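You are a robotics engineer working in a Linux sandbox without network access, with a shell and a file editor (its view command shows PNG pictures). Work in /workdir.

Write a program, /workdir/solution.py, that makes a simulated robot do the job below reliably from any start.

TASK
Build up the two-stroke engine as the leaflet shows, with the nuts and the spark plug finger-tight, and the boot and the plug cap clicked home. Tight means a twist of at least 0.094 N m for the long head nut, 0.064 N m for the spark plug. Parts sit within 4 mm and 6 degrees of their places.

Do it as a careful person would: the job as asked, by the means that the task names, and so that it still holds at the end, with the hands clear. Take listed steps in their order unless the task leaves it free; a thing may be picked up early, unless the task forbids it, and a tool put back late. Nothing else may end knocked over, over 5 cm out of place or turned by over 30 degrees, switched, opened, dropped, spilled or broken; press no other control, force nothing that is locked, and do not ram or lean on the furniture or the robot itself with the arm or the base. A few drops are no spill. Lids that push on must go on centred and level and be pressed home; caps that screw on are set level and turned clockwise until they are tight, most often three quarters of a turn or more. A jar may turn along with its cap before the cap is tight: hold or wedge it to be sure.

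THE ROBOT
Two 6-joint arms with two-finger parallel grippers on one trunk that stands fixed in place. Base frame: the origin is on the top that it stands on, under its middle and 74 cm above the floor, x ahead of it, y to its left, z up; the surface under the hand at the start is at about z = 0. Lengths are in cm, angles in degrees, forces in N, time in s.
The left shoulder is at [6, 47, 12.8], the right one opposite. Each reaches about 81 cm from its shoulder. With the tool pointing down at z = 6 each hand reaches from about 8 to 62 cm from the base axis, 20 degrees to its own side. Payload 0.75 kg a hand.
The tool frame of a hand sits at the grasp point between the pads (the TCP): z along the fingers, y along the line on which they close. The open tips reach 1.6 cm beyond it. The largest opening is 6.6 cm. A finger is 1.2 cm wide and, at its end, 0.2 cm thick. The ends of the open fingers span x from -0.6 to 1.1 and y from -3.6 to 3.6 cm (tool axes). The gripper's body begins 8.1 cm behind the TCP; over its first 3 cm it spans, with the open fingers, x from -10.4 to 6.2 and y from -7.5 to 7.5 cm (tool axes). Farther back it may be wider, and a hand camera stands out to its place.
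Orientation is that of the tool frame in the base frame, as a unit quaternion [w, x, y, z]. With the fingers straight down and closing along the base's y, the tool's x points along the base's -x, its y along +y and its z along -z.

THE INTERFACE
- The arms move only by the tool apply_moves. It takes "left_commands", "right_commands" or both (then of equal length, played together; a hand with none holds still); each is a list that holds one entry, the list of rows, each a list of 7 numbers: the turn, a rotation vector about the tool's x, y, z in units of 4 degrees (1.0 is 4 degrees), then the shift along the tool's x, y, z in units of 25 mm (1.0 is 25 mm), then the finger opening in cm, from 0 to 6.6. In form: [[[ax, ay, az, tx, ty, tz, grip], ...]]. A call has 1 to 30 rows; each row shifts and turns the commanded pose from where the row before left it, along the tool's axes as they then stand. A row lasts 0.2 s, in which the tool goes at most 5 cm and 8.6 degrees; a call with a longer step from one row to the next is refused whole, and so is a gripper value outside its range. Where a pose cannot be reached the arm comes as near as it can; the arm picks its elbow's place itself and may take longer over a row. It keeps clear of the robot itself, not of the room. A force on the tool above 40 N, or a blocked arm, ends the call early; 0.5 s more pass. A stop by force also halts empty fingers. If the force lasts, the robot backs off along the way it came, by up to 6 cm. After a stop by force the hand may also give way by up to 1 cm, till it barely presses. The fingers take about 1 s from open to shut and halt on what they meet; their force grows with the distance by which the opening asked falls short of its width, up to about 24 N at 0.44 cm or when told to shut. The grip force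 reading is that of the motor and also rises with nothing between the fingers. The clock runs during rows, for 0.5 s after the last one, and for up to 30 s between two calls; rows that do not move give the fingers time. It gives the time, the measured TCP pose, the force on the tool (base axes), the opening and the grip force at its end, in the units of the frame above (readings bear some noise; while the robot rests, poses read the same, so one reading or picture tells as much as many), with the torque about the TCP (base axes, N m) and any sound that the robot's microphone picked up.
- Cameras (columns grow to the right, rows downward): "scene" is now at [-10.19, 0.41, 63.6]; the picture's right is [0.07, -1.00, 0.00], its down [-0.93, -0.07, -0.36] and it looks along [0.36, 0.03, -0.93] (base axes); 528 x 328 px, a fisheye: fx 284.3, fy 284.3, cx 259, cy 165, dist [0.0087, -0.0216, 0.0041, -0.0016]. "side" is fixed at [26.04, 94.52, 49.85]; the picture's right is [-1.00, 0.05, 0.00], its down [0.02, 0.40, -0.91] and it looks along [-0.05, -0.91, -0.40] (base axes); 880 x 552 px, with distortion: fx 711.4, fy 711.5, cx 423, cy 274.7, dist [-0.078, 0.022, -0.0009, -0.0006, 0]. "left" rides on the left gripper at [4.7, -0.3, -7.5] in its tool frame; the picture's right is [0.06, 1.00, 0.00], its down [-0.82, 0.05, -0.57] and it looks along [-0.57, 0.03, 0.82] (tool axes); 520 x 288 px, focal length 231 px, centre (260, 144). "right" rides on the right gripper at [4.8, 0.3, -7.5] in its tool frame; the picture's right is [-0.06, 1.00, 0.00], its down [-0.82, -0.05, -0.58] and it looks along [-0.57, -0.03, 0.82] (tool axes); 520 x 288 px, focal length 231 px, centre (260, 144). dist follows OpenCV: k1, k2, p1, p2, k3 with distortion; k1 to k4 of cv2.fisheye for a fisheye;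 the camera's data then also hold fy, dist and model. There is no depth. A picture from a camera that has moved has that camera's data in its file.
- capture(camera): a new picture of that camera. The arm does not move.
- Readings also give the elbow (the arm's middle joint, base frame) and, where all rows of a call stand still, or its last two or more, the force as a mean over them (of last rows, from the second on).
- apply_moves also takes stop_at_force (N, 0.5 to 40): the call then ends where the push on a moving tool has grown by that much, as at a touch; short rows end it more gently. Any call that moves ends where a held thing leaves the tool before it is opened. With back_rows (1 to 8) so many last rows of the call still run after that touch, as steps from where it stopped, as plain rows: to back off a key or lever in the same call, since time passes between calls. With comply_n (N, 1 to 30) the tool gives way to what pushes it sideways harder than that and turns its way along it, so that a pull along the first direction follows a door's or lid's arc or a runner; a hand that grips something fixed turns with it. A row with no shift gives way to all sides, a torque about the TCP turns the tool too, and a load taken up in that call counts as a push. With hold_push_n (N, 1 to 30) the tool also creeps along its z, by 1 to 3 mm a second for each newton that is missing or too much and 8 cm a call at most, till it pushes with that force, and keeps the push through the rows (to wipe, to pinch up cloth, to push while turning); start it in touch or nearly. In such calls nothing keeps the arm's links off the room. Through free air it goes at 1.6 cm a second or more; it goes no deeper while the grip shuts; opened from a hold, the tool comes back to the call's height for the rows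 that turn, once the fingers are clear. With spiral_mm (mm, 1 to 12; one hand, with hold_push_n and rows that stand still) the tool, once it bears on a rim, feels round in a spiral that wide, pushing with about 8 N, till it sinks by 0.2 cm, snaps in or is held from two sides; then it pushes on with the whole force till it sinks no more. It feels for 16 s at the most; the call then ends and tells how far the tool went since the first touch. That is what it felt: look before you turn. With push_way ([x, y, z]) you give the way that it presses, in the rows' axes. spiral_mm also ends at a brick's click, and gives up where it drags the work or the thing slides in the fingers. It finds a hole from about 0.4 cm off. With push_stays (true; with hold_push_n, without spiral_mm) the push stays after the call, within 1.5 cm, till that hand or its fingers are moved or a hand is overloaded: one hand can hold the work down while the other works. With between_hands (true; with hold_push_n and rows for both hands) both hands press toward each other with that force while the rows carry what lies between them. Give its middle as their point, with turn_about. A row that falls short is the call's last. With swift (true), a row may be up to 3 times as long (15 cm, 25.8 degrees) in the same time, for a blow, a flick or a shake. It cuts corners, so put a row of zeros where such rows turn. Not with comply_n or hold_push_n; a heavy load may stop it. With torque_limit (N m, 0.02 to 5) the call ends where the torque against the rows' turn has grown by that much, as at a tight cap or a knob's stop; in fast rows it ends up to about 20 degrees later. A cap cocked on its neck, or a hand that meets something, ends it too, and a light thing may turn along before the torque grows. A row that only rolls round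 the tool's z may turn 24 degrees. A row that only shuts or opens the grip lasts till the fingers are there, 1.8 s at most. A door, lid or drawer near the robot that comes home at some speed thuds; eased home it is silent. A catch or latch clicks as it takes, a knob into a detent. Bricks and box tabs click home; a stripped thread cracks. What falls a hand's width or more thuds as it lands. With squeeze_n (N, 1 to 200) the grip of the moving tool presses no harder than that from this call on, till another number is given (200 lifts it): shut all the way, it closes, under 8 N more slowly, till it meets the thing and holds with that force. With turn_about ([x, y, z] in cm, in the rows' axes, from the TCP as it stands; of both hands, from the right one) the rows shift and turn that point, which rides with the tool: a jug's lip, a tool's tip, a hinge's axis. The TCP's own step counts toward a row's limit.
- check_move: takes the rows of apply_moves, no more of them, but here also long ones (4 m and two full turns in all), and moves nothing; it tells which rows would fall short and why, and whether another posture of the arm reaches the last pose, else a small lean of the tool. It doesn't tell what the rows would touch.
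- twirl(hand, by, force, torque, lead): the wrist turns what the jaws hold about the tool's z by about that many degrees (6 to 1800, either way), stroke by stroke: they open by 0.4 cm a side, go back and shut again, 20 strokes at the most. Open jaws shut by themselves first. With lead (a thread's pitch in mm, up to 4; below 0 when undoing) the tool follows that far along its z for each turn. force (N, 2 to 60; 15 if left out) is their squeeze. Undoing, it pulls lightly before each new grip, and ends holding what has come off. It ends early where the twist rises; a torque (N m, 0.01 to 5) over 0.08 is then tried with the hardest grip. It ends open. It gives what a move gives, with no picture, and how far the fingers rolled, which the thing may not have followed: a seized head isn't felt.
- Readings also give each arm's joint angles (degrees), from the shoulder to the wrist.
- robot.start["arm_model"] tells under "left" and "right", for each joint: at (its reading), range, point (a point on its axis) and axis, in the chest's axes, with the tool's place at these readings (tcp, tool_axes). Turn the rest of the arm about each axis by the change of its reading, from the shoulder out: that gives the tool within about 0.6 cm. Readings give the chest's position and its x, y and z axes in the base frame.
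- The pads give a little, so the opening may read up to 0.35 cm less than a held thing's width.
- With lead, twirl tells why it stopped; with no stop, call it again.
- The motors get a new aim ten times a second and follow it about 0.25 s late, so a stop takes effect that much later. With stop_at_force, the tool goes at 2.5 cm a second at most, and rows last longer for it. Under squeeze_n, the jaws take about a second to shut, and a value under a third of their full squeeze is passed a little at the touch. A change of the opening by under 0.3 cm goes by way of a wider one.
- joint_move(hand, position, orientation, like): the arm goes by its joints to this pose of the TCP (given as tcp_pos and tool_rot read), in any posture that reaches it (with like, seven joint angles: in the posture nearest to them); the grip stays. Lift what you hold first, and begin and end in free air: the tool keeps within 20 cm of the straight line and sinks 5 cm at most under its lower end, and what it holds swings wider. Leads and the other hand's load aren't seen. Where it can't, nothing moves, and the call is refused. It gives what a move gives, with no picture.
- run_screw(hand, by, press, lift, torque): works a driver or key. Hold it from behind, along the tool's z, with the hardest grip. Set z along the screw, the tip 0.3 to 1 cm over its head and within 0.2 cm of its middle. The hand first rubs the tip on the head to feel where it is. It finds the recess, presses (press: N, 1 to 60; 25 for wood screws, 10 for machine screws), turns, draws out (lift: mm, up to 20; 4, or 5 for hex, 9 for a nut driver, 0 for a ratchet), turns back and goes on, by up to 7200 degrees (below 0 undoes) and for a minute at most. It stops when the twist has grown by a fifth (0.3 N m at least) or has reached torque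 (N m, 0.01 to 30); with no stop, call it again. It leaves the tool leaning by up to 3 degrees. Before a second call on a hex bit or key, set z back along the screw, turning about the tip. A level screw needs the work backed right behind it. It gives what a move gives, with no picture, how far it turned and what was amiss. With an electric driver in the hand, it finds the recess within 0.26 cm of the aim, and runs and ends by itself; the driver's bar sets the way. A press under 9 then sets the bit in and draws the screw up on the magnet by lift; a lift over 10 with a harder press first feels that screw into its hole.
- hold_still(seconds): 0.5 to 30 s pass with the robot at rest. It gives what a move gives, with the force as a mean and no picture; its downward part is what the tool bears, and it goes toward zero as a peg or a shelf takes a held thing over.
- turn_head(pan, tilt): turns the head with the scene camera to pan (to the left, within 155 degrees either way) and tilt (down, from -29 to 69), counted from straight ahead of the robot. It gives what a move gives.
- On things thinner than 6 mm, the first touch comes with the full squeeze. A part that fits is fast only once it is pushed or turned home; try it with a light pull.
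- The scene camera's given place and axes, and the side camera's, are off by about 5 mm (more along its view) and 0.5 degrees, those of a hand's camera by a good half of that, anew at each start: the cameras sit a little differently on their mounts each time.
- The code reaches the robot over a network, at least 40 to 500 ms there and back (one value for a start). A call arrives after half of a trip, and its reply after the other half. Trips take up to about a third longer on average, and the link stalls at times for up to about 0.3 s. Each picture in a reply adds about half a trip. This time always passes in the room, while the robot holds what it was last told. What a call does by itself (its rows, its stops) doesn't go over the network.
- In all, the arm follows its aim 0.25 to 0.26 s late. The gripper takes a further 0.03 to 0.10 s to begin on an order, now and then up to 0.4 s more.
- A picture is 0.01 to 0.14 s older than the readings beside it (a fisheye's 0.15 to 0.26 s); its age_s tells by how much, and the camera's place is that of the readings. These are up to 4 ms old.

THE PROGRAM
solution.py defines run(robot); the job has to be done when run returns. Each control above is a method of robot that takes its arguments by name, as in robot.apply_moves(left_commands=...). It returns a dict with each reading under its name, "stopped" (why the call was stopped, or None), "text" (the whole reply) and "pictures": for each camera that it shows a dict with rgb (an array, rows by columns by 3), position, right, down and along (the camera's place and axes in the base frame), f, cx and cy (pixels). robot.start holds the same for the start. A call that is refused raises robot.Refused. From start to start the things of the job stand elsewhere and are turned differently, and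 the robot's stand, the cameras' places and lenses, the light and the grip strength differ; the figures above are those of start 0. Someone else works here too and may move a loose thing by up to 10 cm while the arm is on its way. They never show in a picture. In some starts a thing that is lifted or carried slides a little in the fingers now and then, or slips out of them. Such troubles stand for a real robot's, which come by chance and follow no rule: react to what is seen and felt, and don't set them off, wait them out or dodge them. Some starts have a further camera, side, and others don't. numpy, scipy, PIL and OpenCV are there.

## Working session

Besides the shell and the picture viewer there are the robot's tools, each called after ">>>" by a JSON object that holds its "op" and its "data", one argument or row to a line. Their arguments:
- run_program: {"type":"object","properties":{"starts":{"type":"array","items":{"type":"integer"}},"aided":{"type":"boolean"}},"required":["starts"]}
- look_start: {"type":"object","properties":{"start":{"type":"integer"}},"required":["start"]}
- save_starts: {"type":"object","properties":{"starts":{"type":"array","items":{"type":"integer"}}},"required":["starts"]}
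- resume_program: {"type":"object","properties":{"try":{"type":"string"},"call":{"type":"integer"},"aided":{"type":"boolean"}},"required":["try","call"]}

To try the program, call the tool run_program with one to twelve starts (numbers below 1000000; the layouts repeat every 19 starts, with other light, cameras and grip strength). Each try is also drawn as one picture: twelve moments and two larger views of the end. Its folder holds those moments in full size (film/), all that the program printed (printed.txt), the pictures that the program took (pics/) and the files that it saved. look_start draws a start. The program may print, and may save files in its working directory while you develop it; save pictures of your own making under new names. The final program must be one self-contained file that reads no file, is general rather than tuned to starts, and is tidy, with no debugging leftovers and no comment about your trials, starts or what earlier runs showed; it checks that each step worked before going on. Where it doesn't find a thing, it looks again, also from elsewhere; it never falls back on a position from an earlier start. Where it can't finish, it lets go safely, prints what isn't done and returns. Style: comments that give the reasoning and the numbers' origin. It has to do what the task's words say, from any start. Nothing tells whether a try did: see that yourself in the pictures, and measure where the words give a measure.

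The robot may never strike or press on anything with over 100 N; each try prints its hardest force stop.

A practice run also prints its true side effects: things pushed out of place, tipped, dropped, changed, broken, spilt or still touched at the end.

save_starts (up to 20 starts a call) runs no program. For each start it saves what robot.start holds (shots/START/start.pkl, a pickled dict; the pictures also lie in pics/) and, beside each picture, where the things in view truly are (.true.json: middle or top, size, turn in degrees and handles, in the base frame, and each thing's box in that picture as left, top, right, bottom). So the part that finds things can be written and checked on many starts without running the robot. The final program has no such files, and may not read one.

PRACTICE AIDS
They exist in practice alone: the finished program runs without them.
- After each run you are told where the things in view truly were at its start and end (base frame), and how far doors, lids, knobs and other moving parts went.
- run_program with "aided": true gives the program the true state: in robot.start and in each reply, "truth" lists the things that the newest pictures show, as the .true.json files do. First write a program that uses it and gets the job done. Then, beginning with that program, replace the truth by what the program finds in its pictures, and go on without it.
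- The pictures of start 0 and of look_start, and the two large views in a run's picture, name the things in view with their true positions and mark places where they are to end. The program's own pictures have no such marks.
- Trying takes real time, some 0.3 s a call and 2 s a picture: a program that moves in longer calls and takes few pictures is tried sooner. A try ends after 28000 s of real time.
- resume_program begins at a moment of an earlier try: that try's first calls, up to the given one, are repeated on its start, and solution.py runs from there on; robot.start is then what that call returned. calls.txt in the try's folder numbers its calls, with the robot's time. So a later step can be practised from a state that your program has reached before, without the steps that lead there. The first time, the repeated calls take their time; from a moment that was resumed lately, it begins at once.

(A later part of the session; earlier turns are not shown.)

```bash
cd /workdir; cat dev/x10.py; ls runs | tail -14; grep -n "turn \|screw\|tight\|MISHAP\|nut:" runs/017_start79/log.txt | cut -c1-170 | awk 'NR>=1' | sed -n 1,140p
```

```text
import pickle,sys,numpy as np
np.set_printoptions(suppress=True,precision=2,linewidth=200)
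D={k:pickle.load(open(f'dev/x9_{k}.pkl','rb')) for k in sys.argv[1:]}
for k,o in D.items():
    print(k,len(o))
    for name in sorted({r[3] for r in o}):
        e=np.array([r[4] for r in o if r[3]==name and r[2]>1]); t=np.abs([r[5] for r in o if r[3]==name and r[2]>1]); h=np.hypot(*e[:,:2].T)
        print(f'  {name:14s} n={len(e)} lat med {np.median(h):.2f} >.3: {(h>.3).sum()}  z med {np.median(e[:,2]):.2f} >.3: {(abs(e[:,2])>.3).sum()} tilt>4: {(t>4).sum()} jumps {sum(r[9] for r in o if r[3]==name)}')
bad=lambda r:np.hypot(*r[4][:2])>.33 or abs(r[4][2])>.33 or abs(r[5])>4.5
for rs in zip(*D.values()):
    if any(map(bad,rs)) and '73' not in rs[0][0] and rs[0][3]!='barrel': print(rs[0][0][2:],*rs[0][1:4],*[f'| {r[4]} t{r[5]:.0f} s{r[6]:.2f}>{r[7]:.2f} c{r[8]:.0f} J{r[9]}'.replace('  ',' ') for r in rs])
017_start82
017_start84
017_start85
017_start86
017_start87
017_start89
017_start91
017_start92
m_0
m_1
m_10
m_13
m_3
m_5
248:[337 869s] MISHAP Trouble('it is not where it was') ['build_in', 'fetch', 'approach']
264:[366 930s] screw nut right -15 -145 -280
265:[372 948s] turn True True 118 158 w 1.33 T [-0.22 0.17 0.16] [([36.6, -1.0, 23.0], 143.0, 0)]
266:[374 956s] turn True True 120 278 w 1.3 T [-0.26 0.11 0.13] [([36.6, -1.0, 23.0], 22.0, 0)]
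267:[376 964s] turn True True 120 398 w 1.33 T [-0.17 0.2 0.14] [([36.6, -1.0, 22.9], -98.0, 0)]
268:[378 971s] turn True True 120 518 w 1.32 T [-0.13 0.09 0.14] [([36.6, -1.0, 22.9], 142.0, 0)]
269:[380 978s] turn True True 120 638 w 1.29 T [-0.24 0.14 0.12] [([36.6, -1.0, 22.9], 22.0, 0)]
270:[382 986s] turn True True 120 758 w 1.34 T [-0.13 0.14 0.18] [([36.6, -1.0, 22.8], -98.0, 0)]
271:[384 993s] turn True True 120 878 w 1.32 T [0.13 0.02 0.18] [([36.6, -1.0, 22.8], 142.0, 0)]
272:[386 1000s] turn True True 120 998 w 1.3 T [0.08 0. 0.22] [([36.6, -1.0, 22.8], 22.0, 0)]
273:[388 1008s] turn True True 120 1118 w 1.31 T [-0.05 0.04 0.18] [([36.6, -1.0, 22.7], -98.0, 0)]
274:[390 1015s] turn True True 120 1238 w 1.3 T [ 0.18 -0.02 0.19] [([36.6, -1.0, 22.7], 142.0, 0)]
275:[392 1023s] turn True True 120 1358 w 1.29 T [-0.17 0.09 0.16] [([36.6, -1.0, 22.7], 22.0, 0)]
276:[394 1030s] turn True True 120 1478 w 1.31 T [0.01 0.02 0.23] [([36.6, -1.0, 22.6], -98.0, 0)]
277:[396 1038s] turn True True 120 1598 w 1.32 T [0.05 0.05 0.21] [([36.6, -1.0, 22.6], 142.0, 0)]
278:[398 1045s] turn True True 120 1719 w 1.3 T [-0.24 0.2 0.15] [([36.6, -1.0, 22.6], 22.0, 0)]
279:[400 1054s] turn True True 120 1839 w 1.31 T [-0.25 0.17 0.15] [([36.6, -1.0, 22.5], -98.0, 0)]
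280:[402 1062s] turn True True 120 1959 w 1.28 T [-0.05 0.07 0.2 ] [([36.6, -1.0, 22.5], 142.0, 0)]
281:[404 1067s] turn True True 51 2010 w 1.3 T [-0.06 0.14 0.17] [([36.6, -1.0, 22.5], 90.0, 0)]
282:[405 1071s] turn False True 69 2078 w 1.26 T [-0.17 0.09 0.25] [([36.6, -1.0, 22.5], 22.0, 0)]
284:[407 1084s] turn False False 99 2177 w 1.24 T [-0.22 0.05 -0.26] [([36.6, -1.0, 22.4], -76.0, 0)]
285:[409 1092s] MISHAP Trouble('the jaws find nothing to turn') ['build_in', 'screw_home']
292:[415 1102s] screw nut right -15 -140 -285
293:[421 1116s] turn True True 87 87 w 1.44 T [-0.18 0.04 0.21] [([36.6, -1.0, 22.4], -76.0, 0)]
294:[423 1124s] turn True True 120 206 w 1.44 T [-0.06 0.01 0.3 ] [([36.6, -1.0, 22.4], -77.0, 0)]
295:[425 1132s] turn True True 120 327 w 1.45 T [-0.16 0.04 0.24] [([36.6, -1.0, 22.4], -77.0, 0)]
296:[427 1140s] turn True True 120 447 w 1.43 T [-0.01 -0.01 0.27] [([36.6, -1.0, 22.4], -78.0, 0)]
297:[429 1146s] turn True True 120 566 w 1.43 T [0.02 0.01 0.25] [([36.6, -1.0, 22.4], -78.0, 0)]
298:[431 1154s] turn True True 120 687 w 1.49 T [-0.21 0.04 0.2 ] [([36.6, -1.0, 22.4], -78.0, 0)]
299:[433 1161s] turn True True 120 807 w 1.47 T [-0.17 0.1 0.24] [([36.6, -1.0, 22.4], -79.0, 0)]
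300:[435 1168s] turn True True 120 927 w 1.46 T [-0.23 0.17 0.21] [([36.6, -1.0, 22.4], -79.0, 0)]
301:[437 1175s] turn True True 120 1047 w 1.47 T [-0.26 0.19 0.21] [([36.6, -1.0, 22.4], -79.0, 0)]
302:[439 1182s] turn True True 120 1166 w 1.42 T [-0.04 -0.05 0.27] [([36.6, -1.0, 22.4], -79.0, 0)]
303:[441 1189s] turn True True 120 1287 w 1.45 T [-0.2 0.19 0.2 ] [([36.6, -1.0, 22.4], -80.0, 0)]
304:[443 1196s] turn True True 120 1406 w 1.45 T [0. 0.03 0.26] [([36.6, -1.0, 22.4], -80.0, 0)]
305:[445 1203s] turn True True 120 1526 w 1.43 T [-0.08 0.03 0.23] [([36.6, -1.0, 22.4], -80.0, 0)]
306:[447 1210s] turn True True 120 1646 w 1.48 T [-0.33 0.15 0.19] [([36.6, -1.0, 22.4], -81.0, 0)]
307:[449 1218s] turn True True 120 1766 w 1.47 T [-0.34 0.14 0.24] [([36.6, -1.0, 22.4], -81.0, 0)]
308:[451 1224s] turn True True 120 1887 w 1.49 T [-0.27 0.17 0.21] [([36.6, -1.0, 22.4], -81.0, 0)]
309:[453 1231s] turn True True 120 2007 w 1.47 T [-0.28 0.12 0.22] [([36.6, -1.0, 22.4], -81.0, 0)]
311:[455 1239s] turn False False 42 2049 w 1.26 T [ 0.06 -0.15 -0.17] [([36.6, -1.0, 22.4], -82.0, 0)]
313:[456 1240s] turn False False 1 2050 w 1.26 T [ 0.16 -0.1 -0.08] [([36.6, -1.0, 22.4], -83.0, 0)]
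315:[460 1246s] tight 2050 [-0.05 -0.06 -0.04] [([36.6, -1.0, 22.4], -83.0, 0)]
332:[478 1298s] MISHAP Trouble('the right arm stopped: stopped in row 11 (right hand): the held thing left the tool; the commanded pose is now the measured one') ['build_
341:[497 1367s] MISHAP Trouble('it is not where it was') ['build_in', 'fetch', 'approach']
364:[536 1460s] screw nut right 0 -45 -380
365:[541 1478s] turn True True 324 364 w 1.28 T [0.25 0. 0.13] [([32.4, -6.0, 22.9], -19.0, 0)]
366:[543 1491s] turn True True 300 663 w 1.29 T [-0.08 0.16 0.19] [([32.4, -6.0, 22.8], 41.0, 0)]
367:[545 1503s] turn True True 300 963 w 1.3 T [-0.02 0.18 0.12] [([32.4, -6.0, 22.8], 101.0, 0)]
368:[547 1516s] turn True True 300 1264 w 1.28 T [-0.04 0.13 0.17] [([32.4, -6.0, 22.7], 161.0, 0)]
369:[549 1527s] turn True True 300 1563 w 1.31 T [-0.03 0.14 0.13] [([32.4, -6.0, 22.6], -139.0, 0)]
370:[551 1540s] turn True True 300 1863 w 1.26 T [-0.13 0.1 0.14] [([32.4, -5.9, 22.5], -79.0, 0)]
371:[553 1550s] turn True True 146 2009 w 1.28 T [-0.34 0.16 0.12] [([32.4, -5.9, 22.5], 135.0, 0)]
372:[555 1559s] turn False True 154 2163 w 1.25 T [0.29 0.06 0.26] [([32.4, -5.9, 22.4], -19.0, 0)]
374:[557 1568s] turn False False 11 2174 w 1.26 T [-0.22 0.21 -0.19] [([32.4, -5.9, 22.4], -30.0, 0)]
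375:[558 1573s] turn False True 29 2204 w 1.4 T [-0.04 0.16 0.33] [([32.4, -5.9, 22.4], -43.0, 0)]
376:[560 1588s] turn False True 259 2463 w 1.42 T [-0.02 -0.02 0.22] [([32.4, -5.9, 22.4], -46.0, 0)]
378:[562 1600s] turn False False 37 2500 w 1.25 T [-0.06 -0.01 -0.09] [([32.4, -5.9, 22.4], -46.0, 0)]
380:[563 1605s] MISHAP Trouble('the right arm stopped: stopped in row 15 (right hand): the held thing left the tool; the commanded pose is now the measured one') ['build_
385:[569 1616s] screw nut right 0 -45 -380
386:[576 1646s] MISHAP Trouble('the jaws find nothing to turn') ['build_in', 'screw_home']
393:[583 1660s] screw nut right 0 -45 -380
395:[589 1677s] turn True False 122 122 w 1.08 T [ 0.11 -0.14 -0.15] [([32.5, -5.9, 22.4], -49.0, 0)]
397:[590 1680s] MISHAP Trouble('the jaws find nothing to turn') ['build_in', 'screw_home']
404:[598 1694s] screw nut right 0 -45 -380
406:[602 1708s] MISHAP Trouble('the right arm stopped: stopped in row 10 (right hand): the held thing left the tool; the commanded pose is now the measured one') ['build_
413:[610 1723s] screw nut right -8 -45 -380
414:[615 1743s] turn True True 329 329 w 1.4 T [ 0.05 -0.12 0.21] [([32.4, -5.9, 22.4], -49.0, 0)]
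415:[617 1755s] turn True True 300 629 w 1.39 T [ 0.1 -0.18 0.16] [([32.4, -5.9, 22.4], -49.0, 0)]
416:[619 1767s] turn True True 300 929 w 1.37 T [ 0.2 -0.06 0.19] [([32.4, -5.9, 22.4], -49.0, 0)]
417:[621 1779s] turn True True 300 1229 w 1.47 T [ 0.08 -0.08 0.19] [([32.4, -5.9, 22.4], -49.0, 0)]
418:[623 1790s] turn True True 300 1529 w 1.46 T [ 0.17 -0.06 0.2 ] [([32.4, -5.9, 22.4], -49.0, 0)]
419:[625 1801s] turn True True 300 1829 w 1.47 T [ 0.09 -0.14 0.18] [([32.5, -5.9, 22.4], -50.0, 0)]
420:[627 1811s] turn True True 180 2009 w 1.47 T [0.16 0. 0.22] [([32.5, -5.9, 22.4], -50.0, 0)]
421:[628 1818s] turn False True 120 2129 w 1.43 T [-0.14 0.02 0.22] [([32.5, -5.9, 22.4], -51.0, 0)]
423:[630 1827s] turn False False 36 2165 w 1.29 T [ 0.1 -0.12 -0.09] [([32.5, -5.9, 22.4], -51.0, 0)]
425:[631 1829s] turn False False 5 2170 w 1.33 T [-0.19 0.15 -0.02] [([32.5, -5.9, 22.4], -51.0, 0)]
427:[635 1835s] tight 2170 [-0.09 0.01 0.02] [([32.5, -5.9, 22.4], -51.0, 0)]
481:[774 2184s] MISHAP Trouble('its thread does not catch') ['build_in', 'run', 'start_thread']
520:[861 2387s] MISHAP Trouble('its thread does not catch') ['build_in', 'run', 'start_thread']
575:[982 2674s] MISHAP Trouble('its thread does not catch') ['build_in', 'run', 'start_thread']
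612:[1066 2881s] MISHAP Trouble('its thread does not catch') ['build_in', 'run', 'start_thread']
625:[1085 2927s] MISHAP Trouble('it is not where it was') ['build_in', 'fetch', 'approach']
644:[1126 3020s] screw nut right 0 -50 -380
645:[1130 3034s] turn True True 322 362 w 1.29 T [0.01 0.06 0.13] [([36.7, -5.9, 22.9], -19.0, 0)]
646:[1132 3047s] turn True True 300 662 w 1.26 T [ 0.23 -0.06 0.15] [([36.7, -5.9, 22.8], 41.0, 0)]
647:[1134 3060s] turn True True 300 962 w 1.3 T [0.05 0.1 0.15] [([36.7, -5.9, 22.8], 101.0, 0)]
648:[1136 3074s] turn True True 300 1262 w 1.28 T [0.1 0.08 0.12] [([36.7, -5.9, 22.7], 161.0, 0)]
649:[1138 3086s] turn True True 300 1563 w 1.28 T [ 0.12 -0.11 0.14] [([36.7, -5.9, 22.6], -139.0, 0)]
650:[1140 3098s] turn True True 300 1862 w 1.26 T [0.2 0.05 0.16] [([36.7, -5.9, 22.5], -79.0, 0)]
651:[1142 3109s] turn True True 147 2009 w 1.3 T [ 0.09 -0.13 0.09] [([36.6, -5.9, 22.5], 134.0, 0)]
652:[1144 3122s] turn False True 153 2163 w 1.27 T [ 0.45 -0.11 0.19] [([36.6, -5.9, 22.4], -19.0, 0)]
654:[1146 3131s] turn False False 12 2175 w 1.24 T [-0.07 0.23 -0.21] [([36.6, -6.0, 22.4], -31.0, 0)]
656:[1147 3134s] turn False False 7 2182 w 1.24 T [ 0.14 0.03 -0.22] [([36.6, -6.0, 22.4], -38.0, 0)]
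658:[1151 3139s] tight 2182 [-0.08 0.05 0.01] [([36.6, -6.0, 22.4], -38.0, 0)]
678:[1177 3204s] screw nut right -8 -120 -300
679:[1182 3222s] turn True True 169 209 w 1.29 T [-0.08 0.16 0.17] [([32.4, -1.0, 23.0], -179.0, 0)]
680:[1184 3230s] turn True True 179 389 w 1.32 T [-0.2 0.16 0.18] [([32.5, -0.9, 22.9], 2.0, 0)]
681:[1186 3239s] turn True True 180 569 w 1.32 T [-0.25 0.1 0.12] [([32.4, -1.0, 22.9], -178.0, 0)]
682:[1188 3246s] turn True True 180 749 w 1.31 T [-0.21 0.22 0.1 ] [([32.4, -1.0, 22.8], 2.0, 0)]
683:[1190 3254s] turn True True 180 929 w 1.35 T [0.01 0.06 0.2 ] [([32.4, -1.0, 22.8], -178.0, 0)]
684:[1192 3263s] turn True True 180 1109 w 1.3 T [0.02 0.14 0.19] [([32.5, -1.0, 22.7], 1.0, 0)]
685:[1194 3271s] turn True True 180 1289 w 1.33 T [0.04 0.11 0.21] [([32.5, -1.0, 22.7], -178.0, 0)]
686:[1196 3280s] turn True True 180 1469 w 1.33 T [-0.19 0.08 0.13] [([32.5, -1.0, 22.6], 2.0, 0)]
687:[1198 3288s] turn True True 180 1649 w 1.32 T [0.01 0.1 0.22] [([32.5, -1.0, 22.6], -178.0, 0)]
688:[1200 3296s] turn True True 180 1829 w 1.32 T [-0.11 0.22 0.13] [([32.5, -1.0, 22.5], 2.0, 0)]
689:[1202 3304s] turn True True 180 2009 w 1.31 T [-0.22 0.24 0.18] [([32.5, -1.0, 22.5], -178.0, 0)]
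690:[1205 3322s] turn False True 180 2189 w 1.29 T [-0.31 0.07 0.34] [([32.5, -1.0, 22.4], 8.0, 0)]
692:[1207 3332s] turn False False 69 2258 w 1.33 T [-0.11 0.01 -0.13] [([32.5, -1.0, 22.4], 4.0, 0)]
693:[1208 3338s] turn False True 29 2287 w 1.37 T [-0.27 0.17 0.17] [([32.5, -1.0, 22.4], 3.0, 0)]
694:[1209 3344s] turn False True 81 2368 w 1.28 T [-0.29 0.22 0.3 ] [([32.5, -1.0, 22.4], 2.0, 0)]
696:[1211 3358s] turn False False 124 2493 w 1.2 T [-0.27 0.05 -0.16] [([32.5, -1.0, 22.4], 1.0, 0)]
698:[1212 3360s] turn False False 2 2494 w 1.21 T [-0.25 0.07 -0.11] [([32.5, -1.0, 22.4], 0.0, 0)]
700:[1216 3366s] tight 2494 [-0.06 0.05 -0. ] [([32.5, -1.0, 22.4], 0.0, 0)]
717:[1244 3433s] screw spark plug right 0 -45 -380
718:[1249 3453s] turn True True 334 374 w 0.99 T [-0.15 0.11 0.12] [([34.5, -3.5, 23.5], 85.0, 0)]
719:[1251 3465s] turn True True 335 709 w 0.99 T [ 0.18 -0.03 0.14] [([34.5, -3.5, 23.4], 114.0, 0)]
720:[1253 3477s] turn True True 335 1044 w 1.0 T [-0.19 0.03 0.12] [([34.5, -3.5, 23.3], 141.0, 0)]
721:[1255 3485s] turn True True 102 1146 w 1.0 T [-0.13 0. 0.06] [([34.5, -3.5, 23.2], 41.0, 0)]
722:[1257 3499s] turn False True 233 1379 w 0.93 T [ 0.07 -0.08 0.14] [([34.5, -3.5, 23.2], 170.0, 0)]
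723:[1261 3527s] turn False True 335 1714 w 0.95 T [-0.24 0.2 0.24] [([34.5, -3.5, 23.1], 105.0, 0)]
724:[1265 3554s] turn False True 335 2048 w 0.95 T [-0.15 0.13 0.2 ] [([34.5, -3.5, 23.1], 105.0, 0)]
725:[1265 3554s] MISHAP Trouble('it does not get tight') ['build_in', 'screw_home']
729:[1270 3564s] screw spark plug right 0 -45 -380
731:[1276 3582s] turn False False 14 2063 w 0.94 T [-0.24 0.16 -0.17] [([34.5, -3.5, 23.1], 105.0, 0)]
733:[1277 3584s] turn False False 3 2066 w 0.94 T [-0.42 0.16 -0.18] [([34.5, -3.5, 23.1], 105.0, 0)]
735:[1281 3589s] tight 2066 [-0.04 0.01 -0. ] [([34.5, -3.5, 23.1], 105.0, 0)]
```

```bash
cd /workdir; cat dev/harness.py; cat dev/mk.sh; cat runs/017_start85/printed.txt | head -20;  cat runs/017_start91/printed.txt | head
```

```text
# ---------------- development harness ----------------
import pickle, time, io, os
np.set_printoptions(suppress=True,linewidth=200,precision=2)
def _named():
    N={'CRANKCASE':CRANKCASE,'BENCH':BENCH,'LEAFLET':LEAFLET,'F-1':FINGERS[-1],'F1':FINGERS[1],'MAST':MAST,'HOLDERS':HOLDERS,'ARM_BASE':ARM_BASE,'STUB':STUB}; N.update(SHAPES)
    N.update({'class '+k:v for k,v in globals().items() if isinstance(v,type) and v.__module__==Scene.__module__ and k not in('Spy',)})
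    N.update({'kind '+k:v for k,v in globals().get('KINDS',{}).items()})
    return N
def save(obj,f):
    ids={id(v):k for k,v in _named().items()}
    class P(pickle.Pickler):
        def persistent_id(s,o): return 'robot' if isinstance(o,Spy) else ids.get(id(o))
    with open(f,'wb') as h: P(h,2).dump(obj)
def load(f,robot=None):
    N=_named(); N['robot']=robot
    class U(pickle.Unpickler):
        def persistent_load(s,k): return N[k]
    return U(open(f,'rb')).load()
class TimeUp(BaseException): pass
REAL_LIMIT=125*60
class Spy:
    def __init__(s,r): s.r=r; s.start=r.start; s.Refused=r.Refused; s.n=0; s.clock=0; s.truth=None; s.t0=time.time(); s.log=open('replies.txt','w'); globals()['LOG']=open('log.txt','w')
    def __getattr__(s,k):
        f=getattr(s.r,k)
        def g(**a):
            if time.time()-s.t0>REAL_LIMIT: raise TimeUp
            s.n+=1; r=f(**a); s.clock=r.get('clock',s.clock); s.truth=r.get('truth',s.truth); s.last=r
            if k!='capture':
                side=[h for h in('left','right') if h+'_commands' in a or a.get('hand')==h]
                lines=[l for l in r['text'].split('\n') if not l.startswith(('left_','right_','chest','head pan','clock','truth')) or any(l.startswith(h) for h in side)]
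                s.log.write(f'{s.n} {k} t={s.clock} '+' | '.join(lines)[:900]+'\n'); s.log.flush()
                odd=[l for l in lines if l and not l.startswith(("left_","right_")) and "joints allow" not in l and "stops so far" not in l]
                if odd: say('   ',' | '.join(odd)[:260])
            return r
        return g
SPY=[None]; NPIC=[0]
def say(*a):
    if SPY[0]: LOG.write(' '.join([f'[{SPY[0].n} {SPY[0].clock:.0f}s]',*map(str,a)]).replace('  ',' ').replace('  ',' ')+'\n'); LOG.flush()
    else: print(*a)
def _vstate(v): return {k:x for k,x in v.__dict__.items() if k in('rgb','f','centre','fisheye','T','on_bench','fingers','scores')}
def _vset(v,d):
    T=d['T']; p=dict(rgb=d['rgb'],f=d['f'][0],fy=d['f'][1],cx=d['centre'][0]+.5,cy=d['centre'][1]+.5,position=T[:3,3],right=T[:3,0],down=T[:3,1],along=T[:3,2])
    if d['fisheye'] is not None: p.update(model='fisheye',dist=d['fisheye'])
    v.__init__(p); v.__dict__.update(d)
View.__getstate__=_vstate; View.__setstate__=_vset
_study=Scene.study
def _study2(self,view,arm,*a,**k):
    if SPY[0] is None: return _study(self,view,arm,*a,**k)
    os.makedirs('dbg',exist_ok=True); n=SPY[0].n; lens=[x.lens for x in self.arms]
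    for x in self.arms: x.lens=None
    save((self,arm,a,k,view),f'dbg/pre{n}.pkl')
    for x,l in zip(self.arms,lens): x.lens=l
    _study(self,view,arm,*a,**k)
    C=inv(view.T); save(dict(items=[(t.shape,C@t.T) for t in self.things]+view.fingers,scores={t.name:s for t,s in view.scores.items() if s},truth=SPY[0].truth),f'dbg/post{n}.pkl')
Scene.study=_study2
def checkpoint(obj,label): save(obj,f'ck_{label}.pkl'); say('checkpoint',label)
def true_of(name,near=None):
    T=[t for t in SPY[0].truth or [] if name in t['name']]
    if near is not None: T=sorted(T,key=lambda t:np.linalg.norm(np.array(t['centre'])-near))[:1]
    return [(t['centre'],t['yaw'],t['tilt']) for t in T]
NAMES={'green base gasket':'green gasket','copper head gasket':'copper gasket','finned cylinder barrel':'barrel','cylinder head':'head','thick head washer':'washer','reed valve block':'reed block','long head nut':'nut','spark plug':'spark plug','red plug cap':'plug cap','rubber inlet boot':'boot'}
def tru(part,r=1.6):
    if SPY[0] is None: return ''
    return [(t['centre'],t['yaw'],t['tilt']) for t in SPY[0].truth or [] if NAMES.get(t['name'])==part.name and np.linalg.norm(t['centre']-part.middle)<r] or ''
def mishap(e):
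    import traceback
    say('MISHAP',repr(e), traceback.format_exc() if not isinstance(e,Trouble) else [f.name for f in traceback.extract_tb(e.__traceback__)])
if '_run' not in globals() and 'run' in globals():
    _run=run; _build_in=build_in; _take_stock=take_stock
    def build_in(scene,name,stud):
        say('=====',name,stud,'real',round(time.time()-SPY[0].t0),mem()); _build_in(scene,name,stud); checkpoint(scene,f'{STEPS.index((name,stud))}')
    def take_stock(scene):
        _take_stock(scene); checkpoint(scene,'stock')
        for t in scene.things: say('stock',t.name,t.middle,round(angle(t.T[:3,2],Z)))
    def run(robot):
        robot=SPY[0]=Spy(robot)
        try: _run(robot)
        except TimeUp: print('TIME UP')
        import resource; print('calls',robot.n,'clock',robot.clock,'real',round(time.time()-robot.t0),'cpu',round(time.process_time()),'MB',resource.getrusage(0).ru_maxrss//1000)
def mem():
#!/bin/bash
# mk.sh experiment.py : development build
cd /workdir; cat src/[a-z]_*.py dev/harness.py "$@" > solution.py; python -m py_compile solution.py && wc -l solution.py
nut: the right arm stopped: stopped in row 24 (right hand): the held thing left the tool; the commanded pose is now the measured one
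The engine is built up.
calls 653 clock 1756.6 real 3758 cpu 189 MB 228
reed block: the left arm stopped: out of reach
The engine is built up.
calls 679 clock 1976.8 real 4029 cpu 217 MB 262
```

```bash
cd /workdir; cat dev/x9.py; sed -n 425,625p runs/017_start79/log.txt | cut -c1-200 | head -120
```

```text
# replay of in-hand looks with other slacks
import os; os.environ['OMP_NUM_THREADS']=os.environ['OPENBLAS_NUM_THREADS']='1'
exec(open('dev/show.py').read().split("if __name__")[0]); cv2.setNumThreads(1)
say=lambda *a:None
R=pickle.load(open('dev/x7.pkl','rb')); R=[r for r in R if r['name'] in sys.argv[2].split(',') or sys.argv[2]=='all']
def variant(V,sc,arm,p,v,first,down0):
    def jaw(side): return inv(arm.mount.value)@pose((0,side*arm.width/2,0))
    seen=lambda: inv(arm.mount.value)@p.value
    others=[(FINGERS[s],jaw(s)) for s in FINGERS]+[(t.shape,inv(arm.camera())@t.T) for t in sc.things if t is not p]
    down=arm.tool()[2,:3]*(1,0,1)
    if V['old']: S=np.diag([0.3,0.03,0.35,1,5,1.5])**2
    else:
        l=V['lat1'] if first else V['lat']; S=np.diag([l,.02,l,.7,V['rot1'] if first else V['rot'],1])**2
        S[:3,:3]+=V['v']**2*(np.outer(down,down)+np.outer(down0,down0))/2
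    S=pivoted(S,PINCH-p.value[:3,3]); S[3:,3:]+=np.outer(*[p.value[:3,2]]*2)*100*(len(KINDS[p.name].turns)>2)
    p.loosen(spread(.005,.01))
    def chain(): return nudged(seen(),sc.seeming.value)
    line=np.r_[place(seen(),p.shape.middle),0,0,0]; line*=0.8*length(line)/(v.f[0]*p.shape.radius)*(p.shape.radius<SMALL)
    sc.seeming.reset(np.zeros(6),np.outer(line,line)); U=[p,arm.mount,sc.seeming]
    score,d,H=sc.fit(v,p.shape,chain,U,others,20); before=sc.belief.covariance.copy(); p.loosen(S)
    j=sc.fit(v,p.shape,chain,U,others,0); chi=0 if j[1] is None else j[1]@np.linalg.inv(sc.belief.linear(chain,U)[2])@j[1]
    s0=score
    if j[0]-V['pen']*chi>max(score+V['gain'],.25): score,d,H=j; J=1
    else: sc.belief.covariance=before; J=0
    if score>.25: sc.belief.learn(chain,U,d,H)
    return s0,j[0],chi,J,down
VAR={'old':dict(old=1,pen=0,gain=.05),'a':dict(old=0,lat1=.2,lat=.05,rot1=6,rot=4,v=.45,pen=.012,gain=.04),'b':dict(old=0,lat1=.12,lat=.03,rot1=5,rot=3,v=.5,pen=.02,gain=.04)}
V=VAR[sys.argv[1]]; out=[]
for (run,ep),g in itertools.groupby(R,lambda r:(r['run'],r['ep'])):
    state=None
    for r in list(g)[:7]:
        sc,arm,a,k,v=load(f"runs/{run}/dbg/pre{r['n']}.pkl"); p=arm.load; p.shape=SHAPES[p.name]
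        if state: p.reset(state[0],state[1]+(spread(.02,.3) if r['cnt']==3 else spread(.03,1) if r['cnt']>3 else 0))
        s0,s1,chi,J,down=variant(V,sc,arm,p,v,not state,state[2] if state else arm.tool()[2,:3]*(1,0,1)); state=(p.value,p.covariance,down)
        if r['true'] is not None:
            T=r['tool']@p.value; out.append((run,r['n'],r['cnt'],p.name,place(T,r['middle'])-r['true'],angle(T[:3,2],Z)-r['tilt'],s0,s1,chi,J))
pickle.dump(out,open(f'dev/x9_{sys.argv[1]}.pkl','wb'))
[631 1829s] turn False False 5 2170 w 1.33 T [-0.19 0.15 -0.02] [([32.5, -5.9, 22.4], -51.0, 0)]
[635 1835s] make_out nut 0.54 [32.62 -5.66 22.54] [([32.5, -5.9, 22.4], -51.0, 0)]
[635 1835s] tight 2170 [-0.09 0.01 0.02] [([32.5, -5.9, 22.4], -51.0, 0)]
[635 1835s] checkpoint 11
[635 1835s] ===== nut (2.1, -2.5) real 3712 ('MB', 247, 252)
[657 1892s] seed nut [ 31.12 -34.  2.01] tilt 0 3 fill 0.49 score 0.29 False
[657 1892s] seed nut [4.33 2.28 0.63] tilt 90 3 fill 0.21 score 0.09 False
[669 1935s] seed nut [ 31.14 -34.  2.03] tilt 1 5 fill 0.52 score 0.33 True
[669 1935s] seed nut [4.26 2.2 0.61] tilt 90 5 fill 0.26 score 0.11 True
[669 1935s] plan nut right [1.8] lean 15 final True [3.89 2.79] 
[672 1948s] make_out nut 0.43 [ 31.13 -34.  2.03] [([31.0, -34.3, 2.1], 74.0, 0)]
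[674 1952s] make_out nut 0.42 [ 31.11 -33.97 2.02] [([31.0, -34.3, 2.1], 74.0, 0)]
[674 1952s] nut end 0.98 127.8457 83.26465
[677 1958s] width 1.44 21.3 of 1.49 [-0.02 0.01 -0.01 0.02 0.13 0.07]
[679 1962s] in hand 0.47 [ 31.14 -33.95 7.01] 1.6 [([31.0, -34.2, 7.0], 74.0, 0)] w 1.44
[679 1962s] plan nut right [0.59] lean 15 final True [0. 2.74] 
[682 1972s]  jumped nut 0.25 0.38 [-0.04 -0.66 0.43 -0.24 -4.62 11.11]
[682 1972s] in hand 0.38 [37.35 -5.57 24.19] 1.1 [([36.8, -6.1, 24.7], -89.0, 2)] w 1.44
[684 1977s]  jumped nut 0.14 0.28 [-0.03 0.12 -0.35 2.36 2.09 -5.26]
[684 1977s] in hand 0.28 [36.98 -5.67 23.95] 2.5 [([36.5, -6.3, 24.1], -77.0, 1)] w 1.44
[687 1984s] aim 0 [ 0.03 -0.03 0.1 -0.25 -0.23 3.2 ]
[688 1985s] set on [-0.01 0.02 0.56 -1.23 0.09 5.34]
[690 1990s] pulled 0.52 0.64
[692 1997s]  jumped nut 0.2 0.26 [-0.02 -0.45 -0.22 -2.77 -0.93 1.97]
[692 1997s] in hand 0.26 [37.45 -5.3 23.55] 3.0 [([36.5, -6.2, 23.8], -83.0, 3)] w 1.44
[698 2009s] aim 1 [-0.01 -0.01 0.1 0.38 1.12 -0.24]
[699 2011s] set on [-0.11 -0.14 0.64 -0.4 1.62 -0.09]
[701 2016s] pulled 0.03 0.66
[704 2024s]  jumped nut 0.3 0.43 [-0.01 -0.26 0.8 -1.26 1.31 -1.79]
[704 2024s] in hand 0.43 [37.07 -5.62 23.08] 1.2 w 1.44
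[710 2037s] aim 2 [-0.19 -0.23 -0.01 -1.38 1.39 0.51]
[711 2038s] set on [-0.08 -0.1 0.74 -1.3 2.14 -1.27]
[713 2043s] pulled 0.15 0.64
[716 2052s]  jumped nut 0.38 0.49 [-0.04 -0.14 0.19 -1.12 2.93 -6.57]
[716 2052s] in hand 0.49 [36.98 -5.78 23.49] 1.6 w 1.44
[722 2064s] aim 3 [ 0.02 0.04 -0.04 0.52 1.02 3.54]
[723 2066s] set on [ 0. -0.02 0.64 0.02 1.53 2.92]
[725 2071s] pulled -0.06 0.69
[727 2078s] in hand 0.44 [36.97 -5.65 23.57] 1.5 w 1.44
[733 2089s] aim 4 [-0.06 -0.16 -0.04 -0.67 0.34 0.99]
[734 2091s] set on [-0.26 -0.27 0.43 -1.98 0.94 2.64]
[736 2096s] pulled -0.31 0.75
[739 2104s] in hand 0.49 [37.01 -5.7 23.46] 0.5 w 1.44
[745 2117s] aim 5 [-0.11 -0.19 0.06 -1.53 0.64 1.81]
[746 2118s] set on [ 0.09 -0.18 0.66 -1.86 1.12 0.32]
[748 2123s] pulled 0.02 0.62
[751 2132s] in hand 0.38 [37.09 -5.73 23.67] 1.3 w 1.44
[757 2143s] aim 6 [-0.03 -0.04 0.02 -0. 0.16 2.43]
[758 2145s] set on [-0.16 -0.06 0.63 -0.63 0.62 2.64]
[760 2150s] pulled 0.11 0.71
[763 2158s]  jumped nut 0.4 0.46 [ 0.03 -0.09 0.93 -3.09 -0.09 0.07]
[763 2158s] in hand 0.46 [36.87 -5.68 23.13] 3.3 w 1.44
[769 2170s] aim 7 [-0.08 -0.18 0.03 -0.85 0.55 4.09]
[770 2172s] set on [-0.09 -0.3 0.82 -1.03 0.82 2.84]
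[772 2177s] pulled 0.53 0.79
[774 2184s] in hand 0.51 [36.85 -5.84 23.54] 1.2 w 1.44
[774 2184s] MISHAP Trouble('its thread does not catch') ['build_in', 'run', 'start_thread']
[776 2190s] plan nut right [1.81] lean 22 final True [0. 2.74] 
[778 2192s]  jumped nut 0.24 0.33 [ 0.05 0.18 -0.05 -0.31 -1.05 5.42]
[778 2192s] in hand 0.33 [36.85 -5.73 24.86] 0.4 w 1.44
[780 2195s]  jumped nut 0.42 0.5 [-0.02 -0.19 1.23 -1.84 0.12 -3.22]
[780 2195s] in hand 0.5 [36.87 -5.74 22.92] 2.1 w 1.44
[781 2198s] aim 0 [ 0.03 -0.03 0.03 -0.31 0.86 4.19]
[782 2200s] set on [-0.02 -0.18 0.48 -0.64 1.96 2.05]
[784 2205s] pulled -0.22 0.59
[787 2213s] in hand 0.46 [36.91 -5.76 23.57] 0.3 w 1.44
[792 2223s] aim 1 [ 0. -0.05 -0. -0.04 0.38 -2.03]
[793 2225s] set on [ 0.03 -0.13 0.54 -0.41 0.98 -3.31]
[795 2230s] pulled -0.11 0.78
[798 2239s] in hand 0.43 [36.9 -5.62 23.63] 0.6 w 1.44
[800 2244s] aim 2 [-0.06 0.01 -0.02 -0.03 0.21 -0.05]
[801 2245s] set on [ 0.03 -0.13 0.58 -1.82 -0.16 2.73]
[803 2250s] pulled -0.18 0.64
[806 2259s]  jumped nut 0.41 0.47 [ 0.02 1.25 0.24 -6.39 1.73 -6.1 ]
[806 2259s] in hand 0.47 [35.91 -6.15 23.71] 6.1 w 1.44
[810 2267s] aim 3 [ 0. 0. -0. 0.28 0.51 6.52]
[811 2269s] set on [ 0.06 -0.01 0.65 -0.38 0.76 6.04]
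[813 2274s] pulled 0.06 0.73
[815 2280s] in hand 0.41 [36.81 -5.55 23.68] 0.9 w 1.44
[821 2292s] aim 4 [-0.1 -0.18 -0.01 -1.45 1.18 -1.12]
[822 2294s] set on [-0.12 -0.19 0.74 -1.62 1.43 -1.31]
[824 2299s] pulled 0.24 0.75
[827 2308s] in hand 0.42 [36.69 -5.75 23.76] 1.2 w 1.44
[833 2320s] aim 5 [-0.01 -0.14 -0.06 -0.44 -0.29 0.08]
[834 2322s] set on [ 0.1 -0.32 0.47 -0.44 0.61 -2.53]
[836 2327s] pulled -0.22 0.73
[839 2336s] in hand 0.39 [36.97 -5.88 23.73] 0.4 w 1.44
[844 2346s] aim 6 [ 0.03 0. 0.05 0.16 0.79 -1.93]
[845 2347s] set on [-0.13 0.05 0.47 -0.37 1.57 -2.03]
[847 2352s] pulled -0.26 0.57
[850 2361s] in hand 0.4 [36.73 -5.55 23.7 ] 0.5 w 1.44
[855 2371s] aim 7 [-0.01 -0.01 0.03 0.26 0.09 0.1 ]
[856 2373s] set on [-0.12 -0.15 0.48 -0.22 0.48 -0.76]
[858 2378s] pulled -0.15 0.39
[861 2387s] in hand 0.38 [36.77 -6.01 23.81] 1.2 w 1.44
[861 2387s] MISHAP Trouble('its thread does not catch') ['build_in', 'run', 'start_thread']
[863 2392s] plan nut right [10.01] lean 33 final False [0. 3.84] (array([14. , -8. , -0.02]), 0)
[866 2408s]  jumped nut -0.0 0.43 [-0.01 -0.59 -0.17 2.53 -0.03 -9.03]
[866 2408s] in hand 0.43 [13.81 -7.64 5.22] 2.7 w 1.25
[872 2420s] set down 0.31 [14. -7.29 1.15] 1.4 [([13.2, -6.8, 0.7], 31.0, 90)]
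[872 2420s] plan nut right [2.39] lean 15 final True [2.69 2.59] 
[874 2424s]  jumped nut -0.06 0.4 [ 0.45 -0.37 -0.11 -0.21 -0.06 0.37]
[874 2424s] make_out nut 0.4 [13.92 -6.7 1.14] [([13.2, -6.8, 0.7], 31.0, 90)]
[876 2428s]  jumped nut 0.19 0.42 [ 0.23 -1.16 -0.39 -0.66 0.43 -1.53]
[876 2428s] make_out nut 0.42 [13.01 -5.82 1.12] [([13.2, -6.8, 0.7], 31.0, 90)]
[876 2428s] nut end 1.0 228.0586 84.03613
[876 2428s] plan nut right [2.35] lean 15 final True [2.49 2.79] 
[878 2435s]  jumped nut 0.19 0.32 [ 0.22 -0.31 0.08 0.02 -0.95 3.1 ]
[878 2435s] make_out nut 0.32 [12.94 -6.17 1.1 ] [([13.2, -6.8, 0.7], 31.0, 90)]
[880 2439s] make_out nut 0.21 [12.94 -6.17 1.1 ] [([13.2, -6.8, 0.7], 31.0, 90)]
[880 2439s] nut end 0.99 128.09961 61.160156
[883 2446s] width 1.36 21.2 of 1.29 [-0.08 -0.07 -0.15 0.08 0.11 0.05]
[885 2449s]  jumped nut 0.1 0.31 [-0.05 -1.32 0.47 -1.86 -0.86 2.36]
[885 2449s] in hand 0.31 [13.51 -7.25 5.23] 0.4 [([13.0, -7.1, 5.3], 21.0, 93)] w 1.2
[885 2449s] plan nut right [1.14] lean 17 final True [0. 2.5] 
[888 2459s]  jumped nut 0.21 0.27 [ 0.03 -0.15 0.67 -1.27 0.63 -1.8 ]
[888 2459s] in hand 0.27 [37.13 -5.89 24.46] 1.0 [([37.2, -6.6, 24.8], -151.0, 91)] w 1.2
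[890 2462s] in hand 0.15 [37.02 -5.75 23.45] 0.2 [([37.1, -6.5, 23.8], -154.0, 92)] w 1.2
[896 2474s] aim 0 [-0.07 -0.08 0.31 -0.02 -0.36 1.05]
[897 2476s] set on [-0.04 -0.06 0.68 -0.31 -0.39 4.02]
```

```bash
cd /workdir; grep -n -B12 -A8 "MISHAP" runs/017_start85/log.txt | cut -c1-220; grep -n -B8 -A8 "MISHAP" runs/017_start91/log.txt | cut -c1-320
```

```text
322-[483 1226s] turn True True 308 348 w 1.25 T [-0.1 0. 0.09] [([36.5, -6.0, 22.9], 41.0, 0)]
323-[485 1240s] turn True True 300 648 w 1.28 T [0.02 0.19 0.14] [([36.5, -6.0, 22.9], 101.0, 0)]
324-[487 1253s] turn True True 300 948 w 1.24 T [-0.13 0.12 0.08] [([36.6, -6.0, 22.8], 161.0, 0)]
325-[489 1264s] turn True True 300 1248 w 1.24 T [-0.06 -0.11 0.07] [([36.6, -6.0, 22.7], -139.0, 0)]
326-[491 1277s] turn True True 300 1548 w 1.24 T [-0.08 0.14 0.17] [([36.6, -6.0, 22.6], -79.0, 0)]
327-[493 1288s] turn True True 300 1848 w 1.26 T [ 0.07 -0.12 0.14] [([36.6, -6.0, 22.5], -19.0, 0)]
328-[495 1299s] turn True True 162 2009 w 1.26 T [ 0.14 -0.06 0.12] [([36.6, -6.0, 22.5], 180.0, 0)]
329-[496 1306s] turn False True 139 2148 w 1.21 T [-0.1 0.27 0.14] [([36.6, -6.0, 22.4], 41.0, 0)]
330-[498 1318s]  stopped in row 12 (right hand): the torque grew by the amount asked; the commanded pose is now the measured one
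331-[498 1318s] turn False False 51 2200 w 1.24 T [-0.11 0.09 -0.16] [([36.6, -6.0, 22.4], -10.0, 0)]
332-[499 1324s] turn False True 29 2229 w 1.4 T [ 0.05 -0.11 0.3 ] [([36.6, -6.0, 22.4], -18.0, 0)]
333-[500 1331s]  stopped in row 24 (right hand): the held thing left the tool; the commanded pose is now the measured one
334:[500 1331s] MISHAP Trouble('the right arm stopped: stopped in row 24 (right hand): the held thing left the tool; the commanded pose is now the measured one') ['build_in', 'screw_home', 'stroke', 'send']
335-[506 1341s]  jumped nut 0.08 0.58 [ -0.03 -0.5 0.67 0.82 10.31 -12.2 ]
336-[506 1341s] make_out nut 0.58 [36.61 -6.57 22.61] [([36.7, -5.9, 22.4], -24.0, 0)]
337-[506 1341s] seated [-0.12 -0.06 0.06] 1.2 0.0 [([36.7, -5.9, 22.4], -24.0, 0)]
338-[506 1341s] ok True
339-[506 1341s] screw nut right 0 -50 -380
340-[512 1354s]  stopped in row 4 (right hand): the torque grew by the amount asked; the commanded pose is now the measured one
341-[512 1354s] turn False False 3 2232 w 1.27 T [ 0.18 -0.05 -0.03] [([36.7, -5.9, 22.4], -24.0, 0)]
342-[513 1356s]  stopped in row 4 (right hand): the torque grew by the amount asked; the commanded pose is now the measured one
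36-[69 212s] stock spark plug [ 51.12 -15.79 3.33] 0
37-[69 212s] stock nut [45.28 -7.7 1.96] 0
38-[69 212s] stock nut [ 43.52 -29.92 2.04] 1
39-[69 212s] stock nut [ 40.07 -21.07 1.95] 1
40-[69 212s] ===== reed block (0, 0) real 424 ('MB', 260, 262)
41-[69 212s] plan reed block left [10.05] lean 70 final True [6.6 5.8] 
42-[72 227s] make_out reed block 0.73 [19.02 37.54 2.03] [([18.3, 37.5, 2.1], 96.0, 72)]
43-[73 230s]  left hand out of reach, approached as far as the arm can: row 2 (row 2: the arm would meet the robot's body; short by 0.8 cm and 0.0 degrees)
44:[73 230s] MISHAP Trouble('the left arm stopped: out of reach') ['build_in', 'fetch', 'approach', 'line', 'follow', 'send']
45-[76 236s] plan reed block left [20.14 13.8 ] lean 110 final False [6.6 6.6] (array([15.14, 20.02, 1.27]), 72)
46-[79 246s] make_out reed block 0.74 [18.98 37.54 2.14] [([18.3, 37.5, 2.1], 96.0, 72)]
47-[81 250s] make_out reed block 0.76 [18.99 37.54 2.11] [([18.3, 37.5, 2.1], 96.0, 72)]
48-[84 256s] width 4.49 20.6 of 4.5 [ 0.04 0.04 0.07 -0.37 -0.01 0.19]
49-[86 260s] in hand 0.77 [19.04 37.51 7.12] 71.2 [([18.4, 37.5, 7.1], 96.0, 72)] w 4.49
50-[86 260s] plan reed block left [ inf 13.21] lean 110 final False [0. 6.6] (array([18. , 15.71, 1.27]), 72)
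51-[89 276s] in hand 0.61 [18.07 18.01 6.07] 72.1 [([17.5, 18.0, 6.1], 0.0, 73)] w 4.49
52-[95 288s] set down 0.63 [18.05 18.01 1.97] 72.5 [([17.5, 17.9, 2.1], 0.0, 72)]
```

```bash
cd /workdir; python dev/show.py 017_start79 679,682,684,692,704,727,739,787,r727,r739,r787,r684 2 3 130 40 390 240; ls runs/017_start79 | head -30
```

```text
679 {'nut': 0.47, 'bench': 0.66, 'spark plug': 0.49}
682 {'nut': 0.38, 'crankcase': 0.61, 'bench': 0.73, 'head': 0.61, 'barrel': 0.49, 'copper gasket': 0.89, 'green gasket': 0.43}
684 {'nut': 0.28, 'crankcase': 0.64, 'bench': 0.73, 'head': 0.66, 'barrel': 0.67, 'copper gasket': 0.88, 'green gasket': 0.33}
692 {'nut': 0.26, 'crankcase': 0.62, 'bench': 0.75, 'head': 0.63, 'barrel': 0.46, 'copper gasket': 0.9, 'green gasket': 0.25}
704 {'nut': 0.43, 'crankcase': 0.62, 'bench': 0.72, 'head': 0.61, 'barrel': 0.81, 'copper gasket': 0.84, 'green gasket': 0.1}
727 {'nut': 0.44, 'crankcase': 0.61, 'bench': 0.7, 'head': 0.57, 'copper gasket': 0.62, 'green gasket': 0.39}
739 {'nut': 0.49, 'crankcase': 0.6, 'bench': 0.71, 'head': 0.59, 'copper gasket': 0.79, 'green gasket': 0.22}
787 {'nut': 0.46, 'crankcase': 0.62, 'bench': 0.69, 'head': 0.57}
calls.txt
ck_0.pkl
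ck_1.pkl
ck_10.pkl
ck_11.pkl
ck_12.pkl
ck_13.pkl
ck_14.pkl
ck_15.pkl
ck_2.pkl
ck_3.pkl
ck_4.pkl
ck_5.pkl
ck_6.pkl
ck_7.pkl
ck_8.pkl
ck_9.pkl
ck_stock.pkl
dbg
film
film.png
log.txt
pics
printed.txt
replies.txt
solution.py
```

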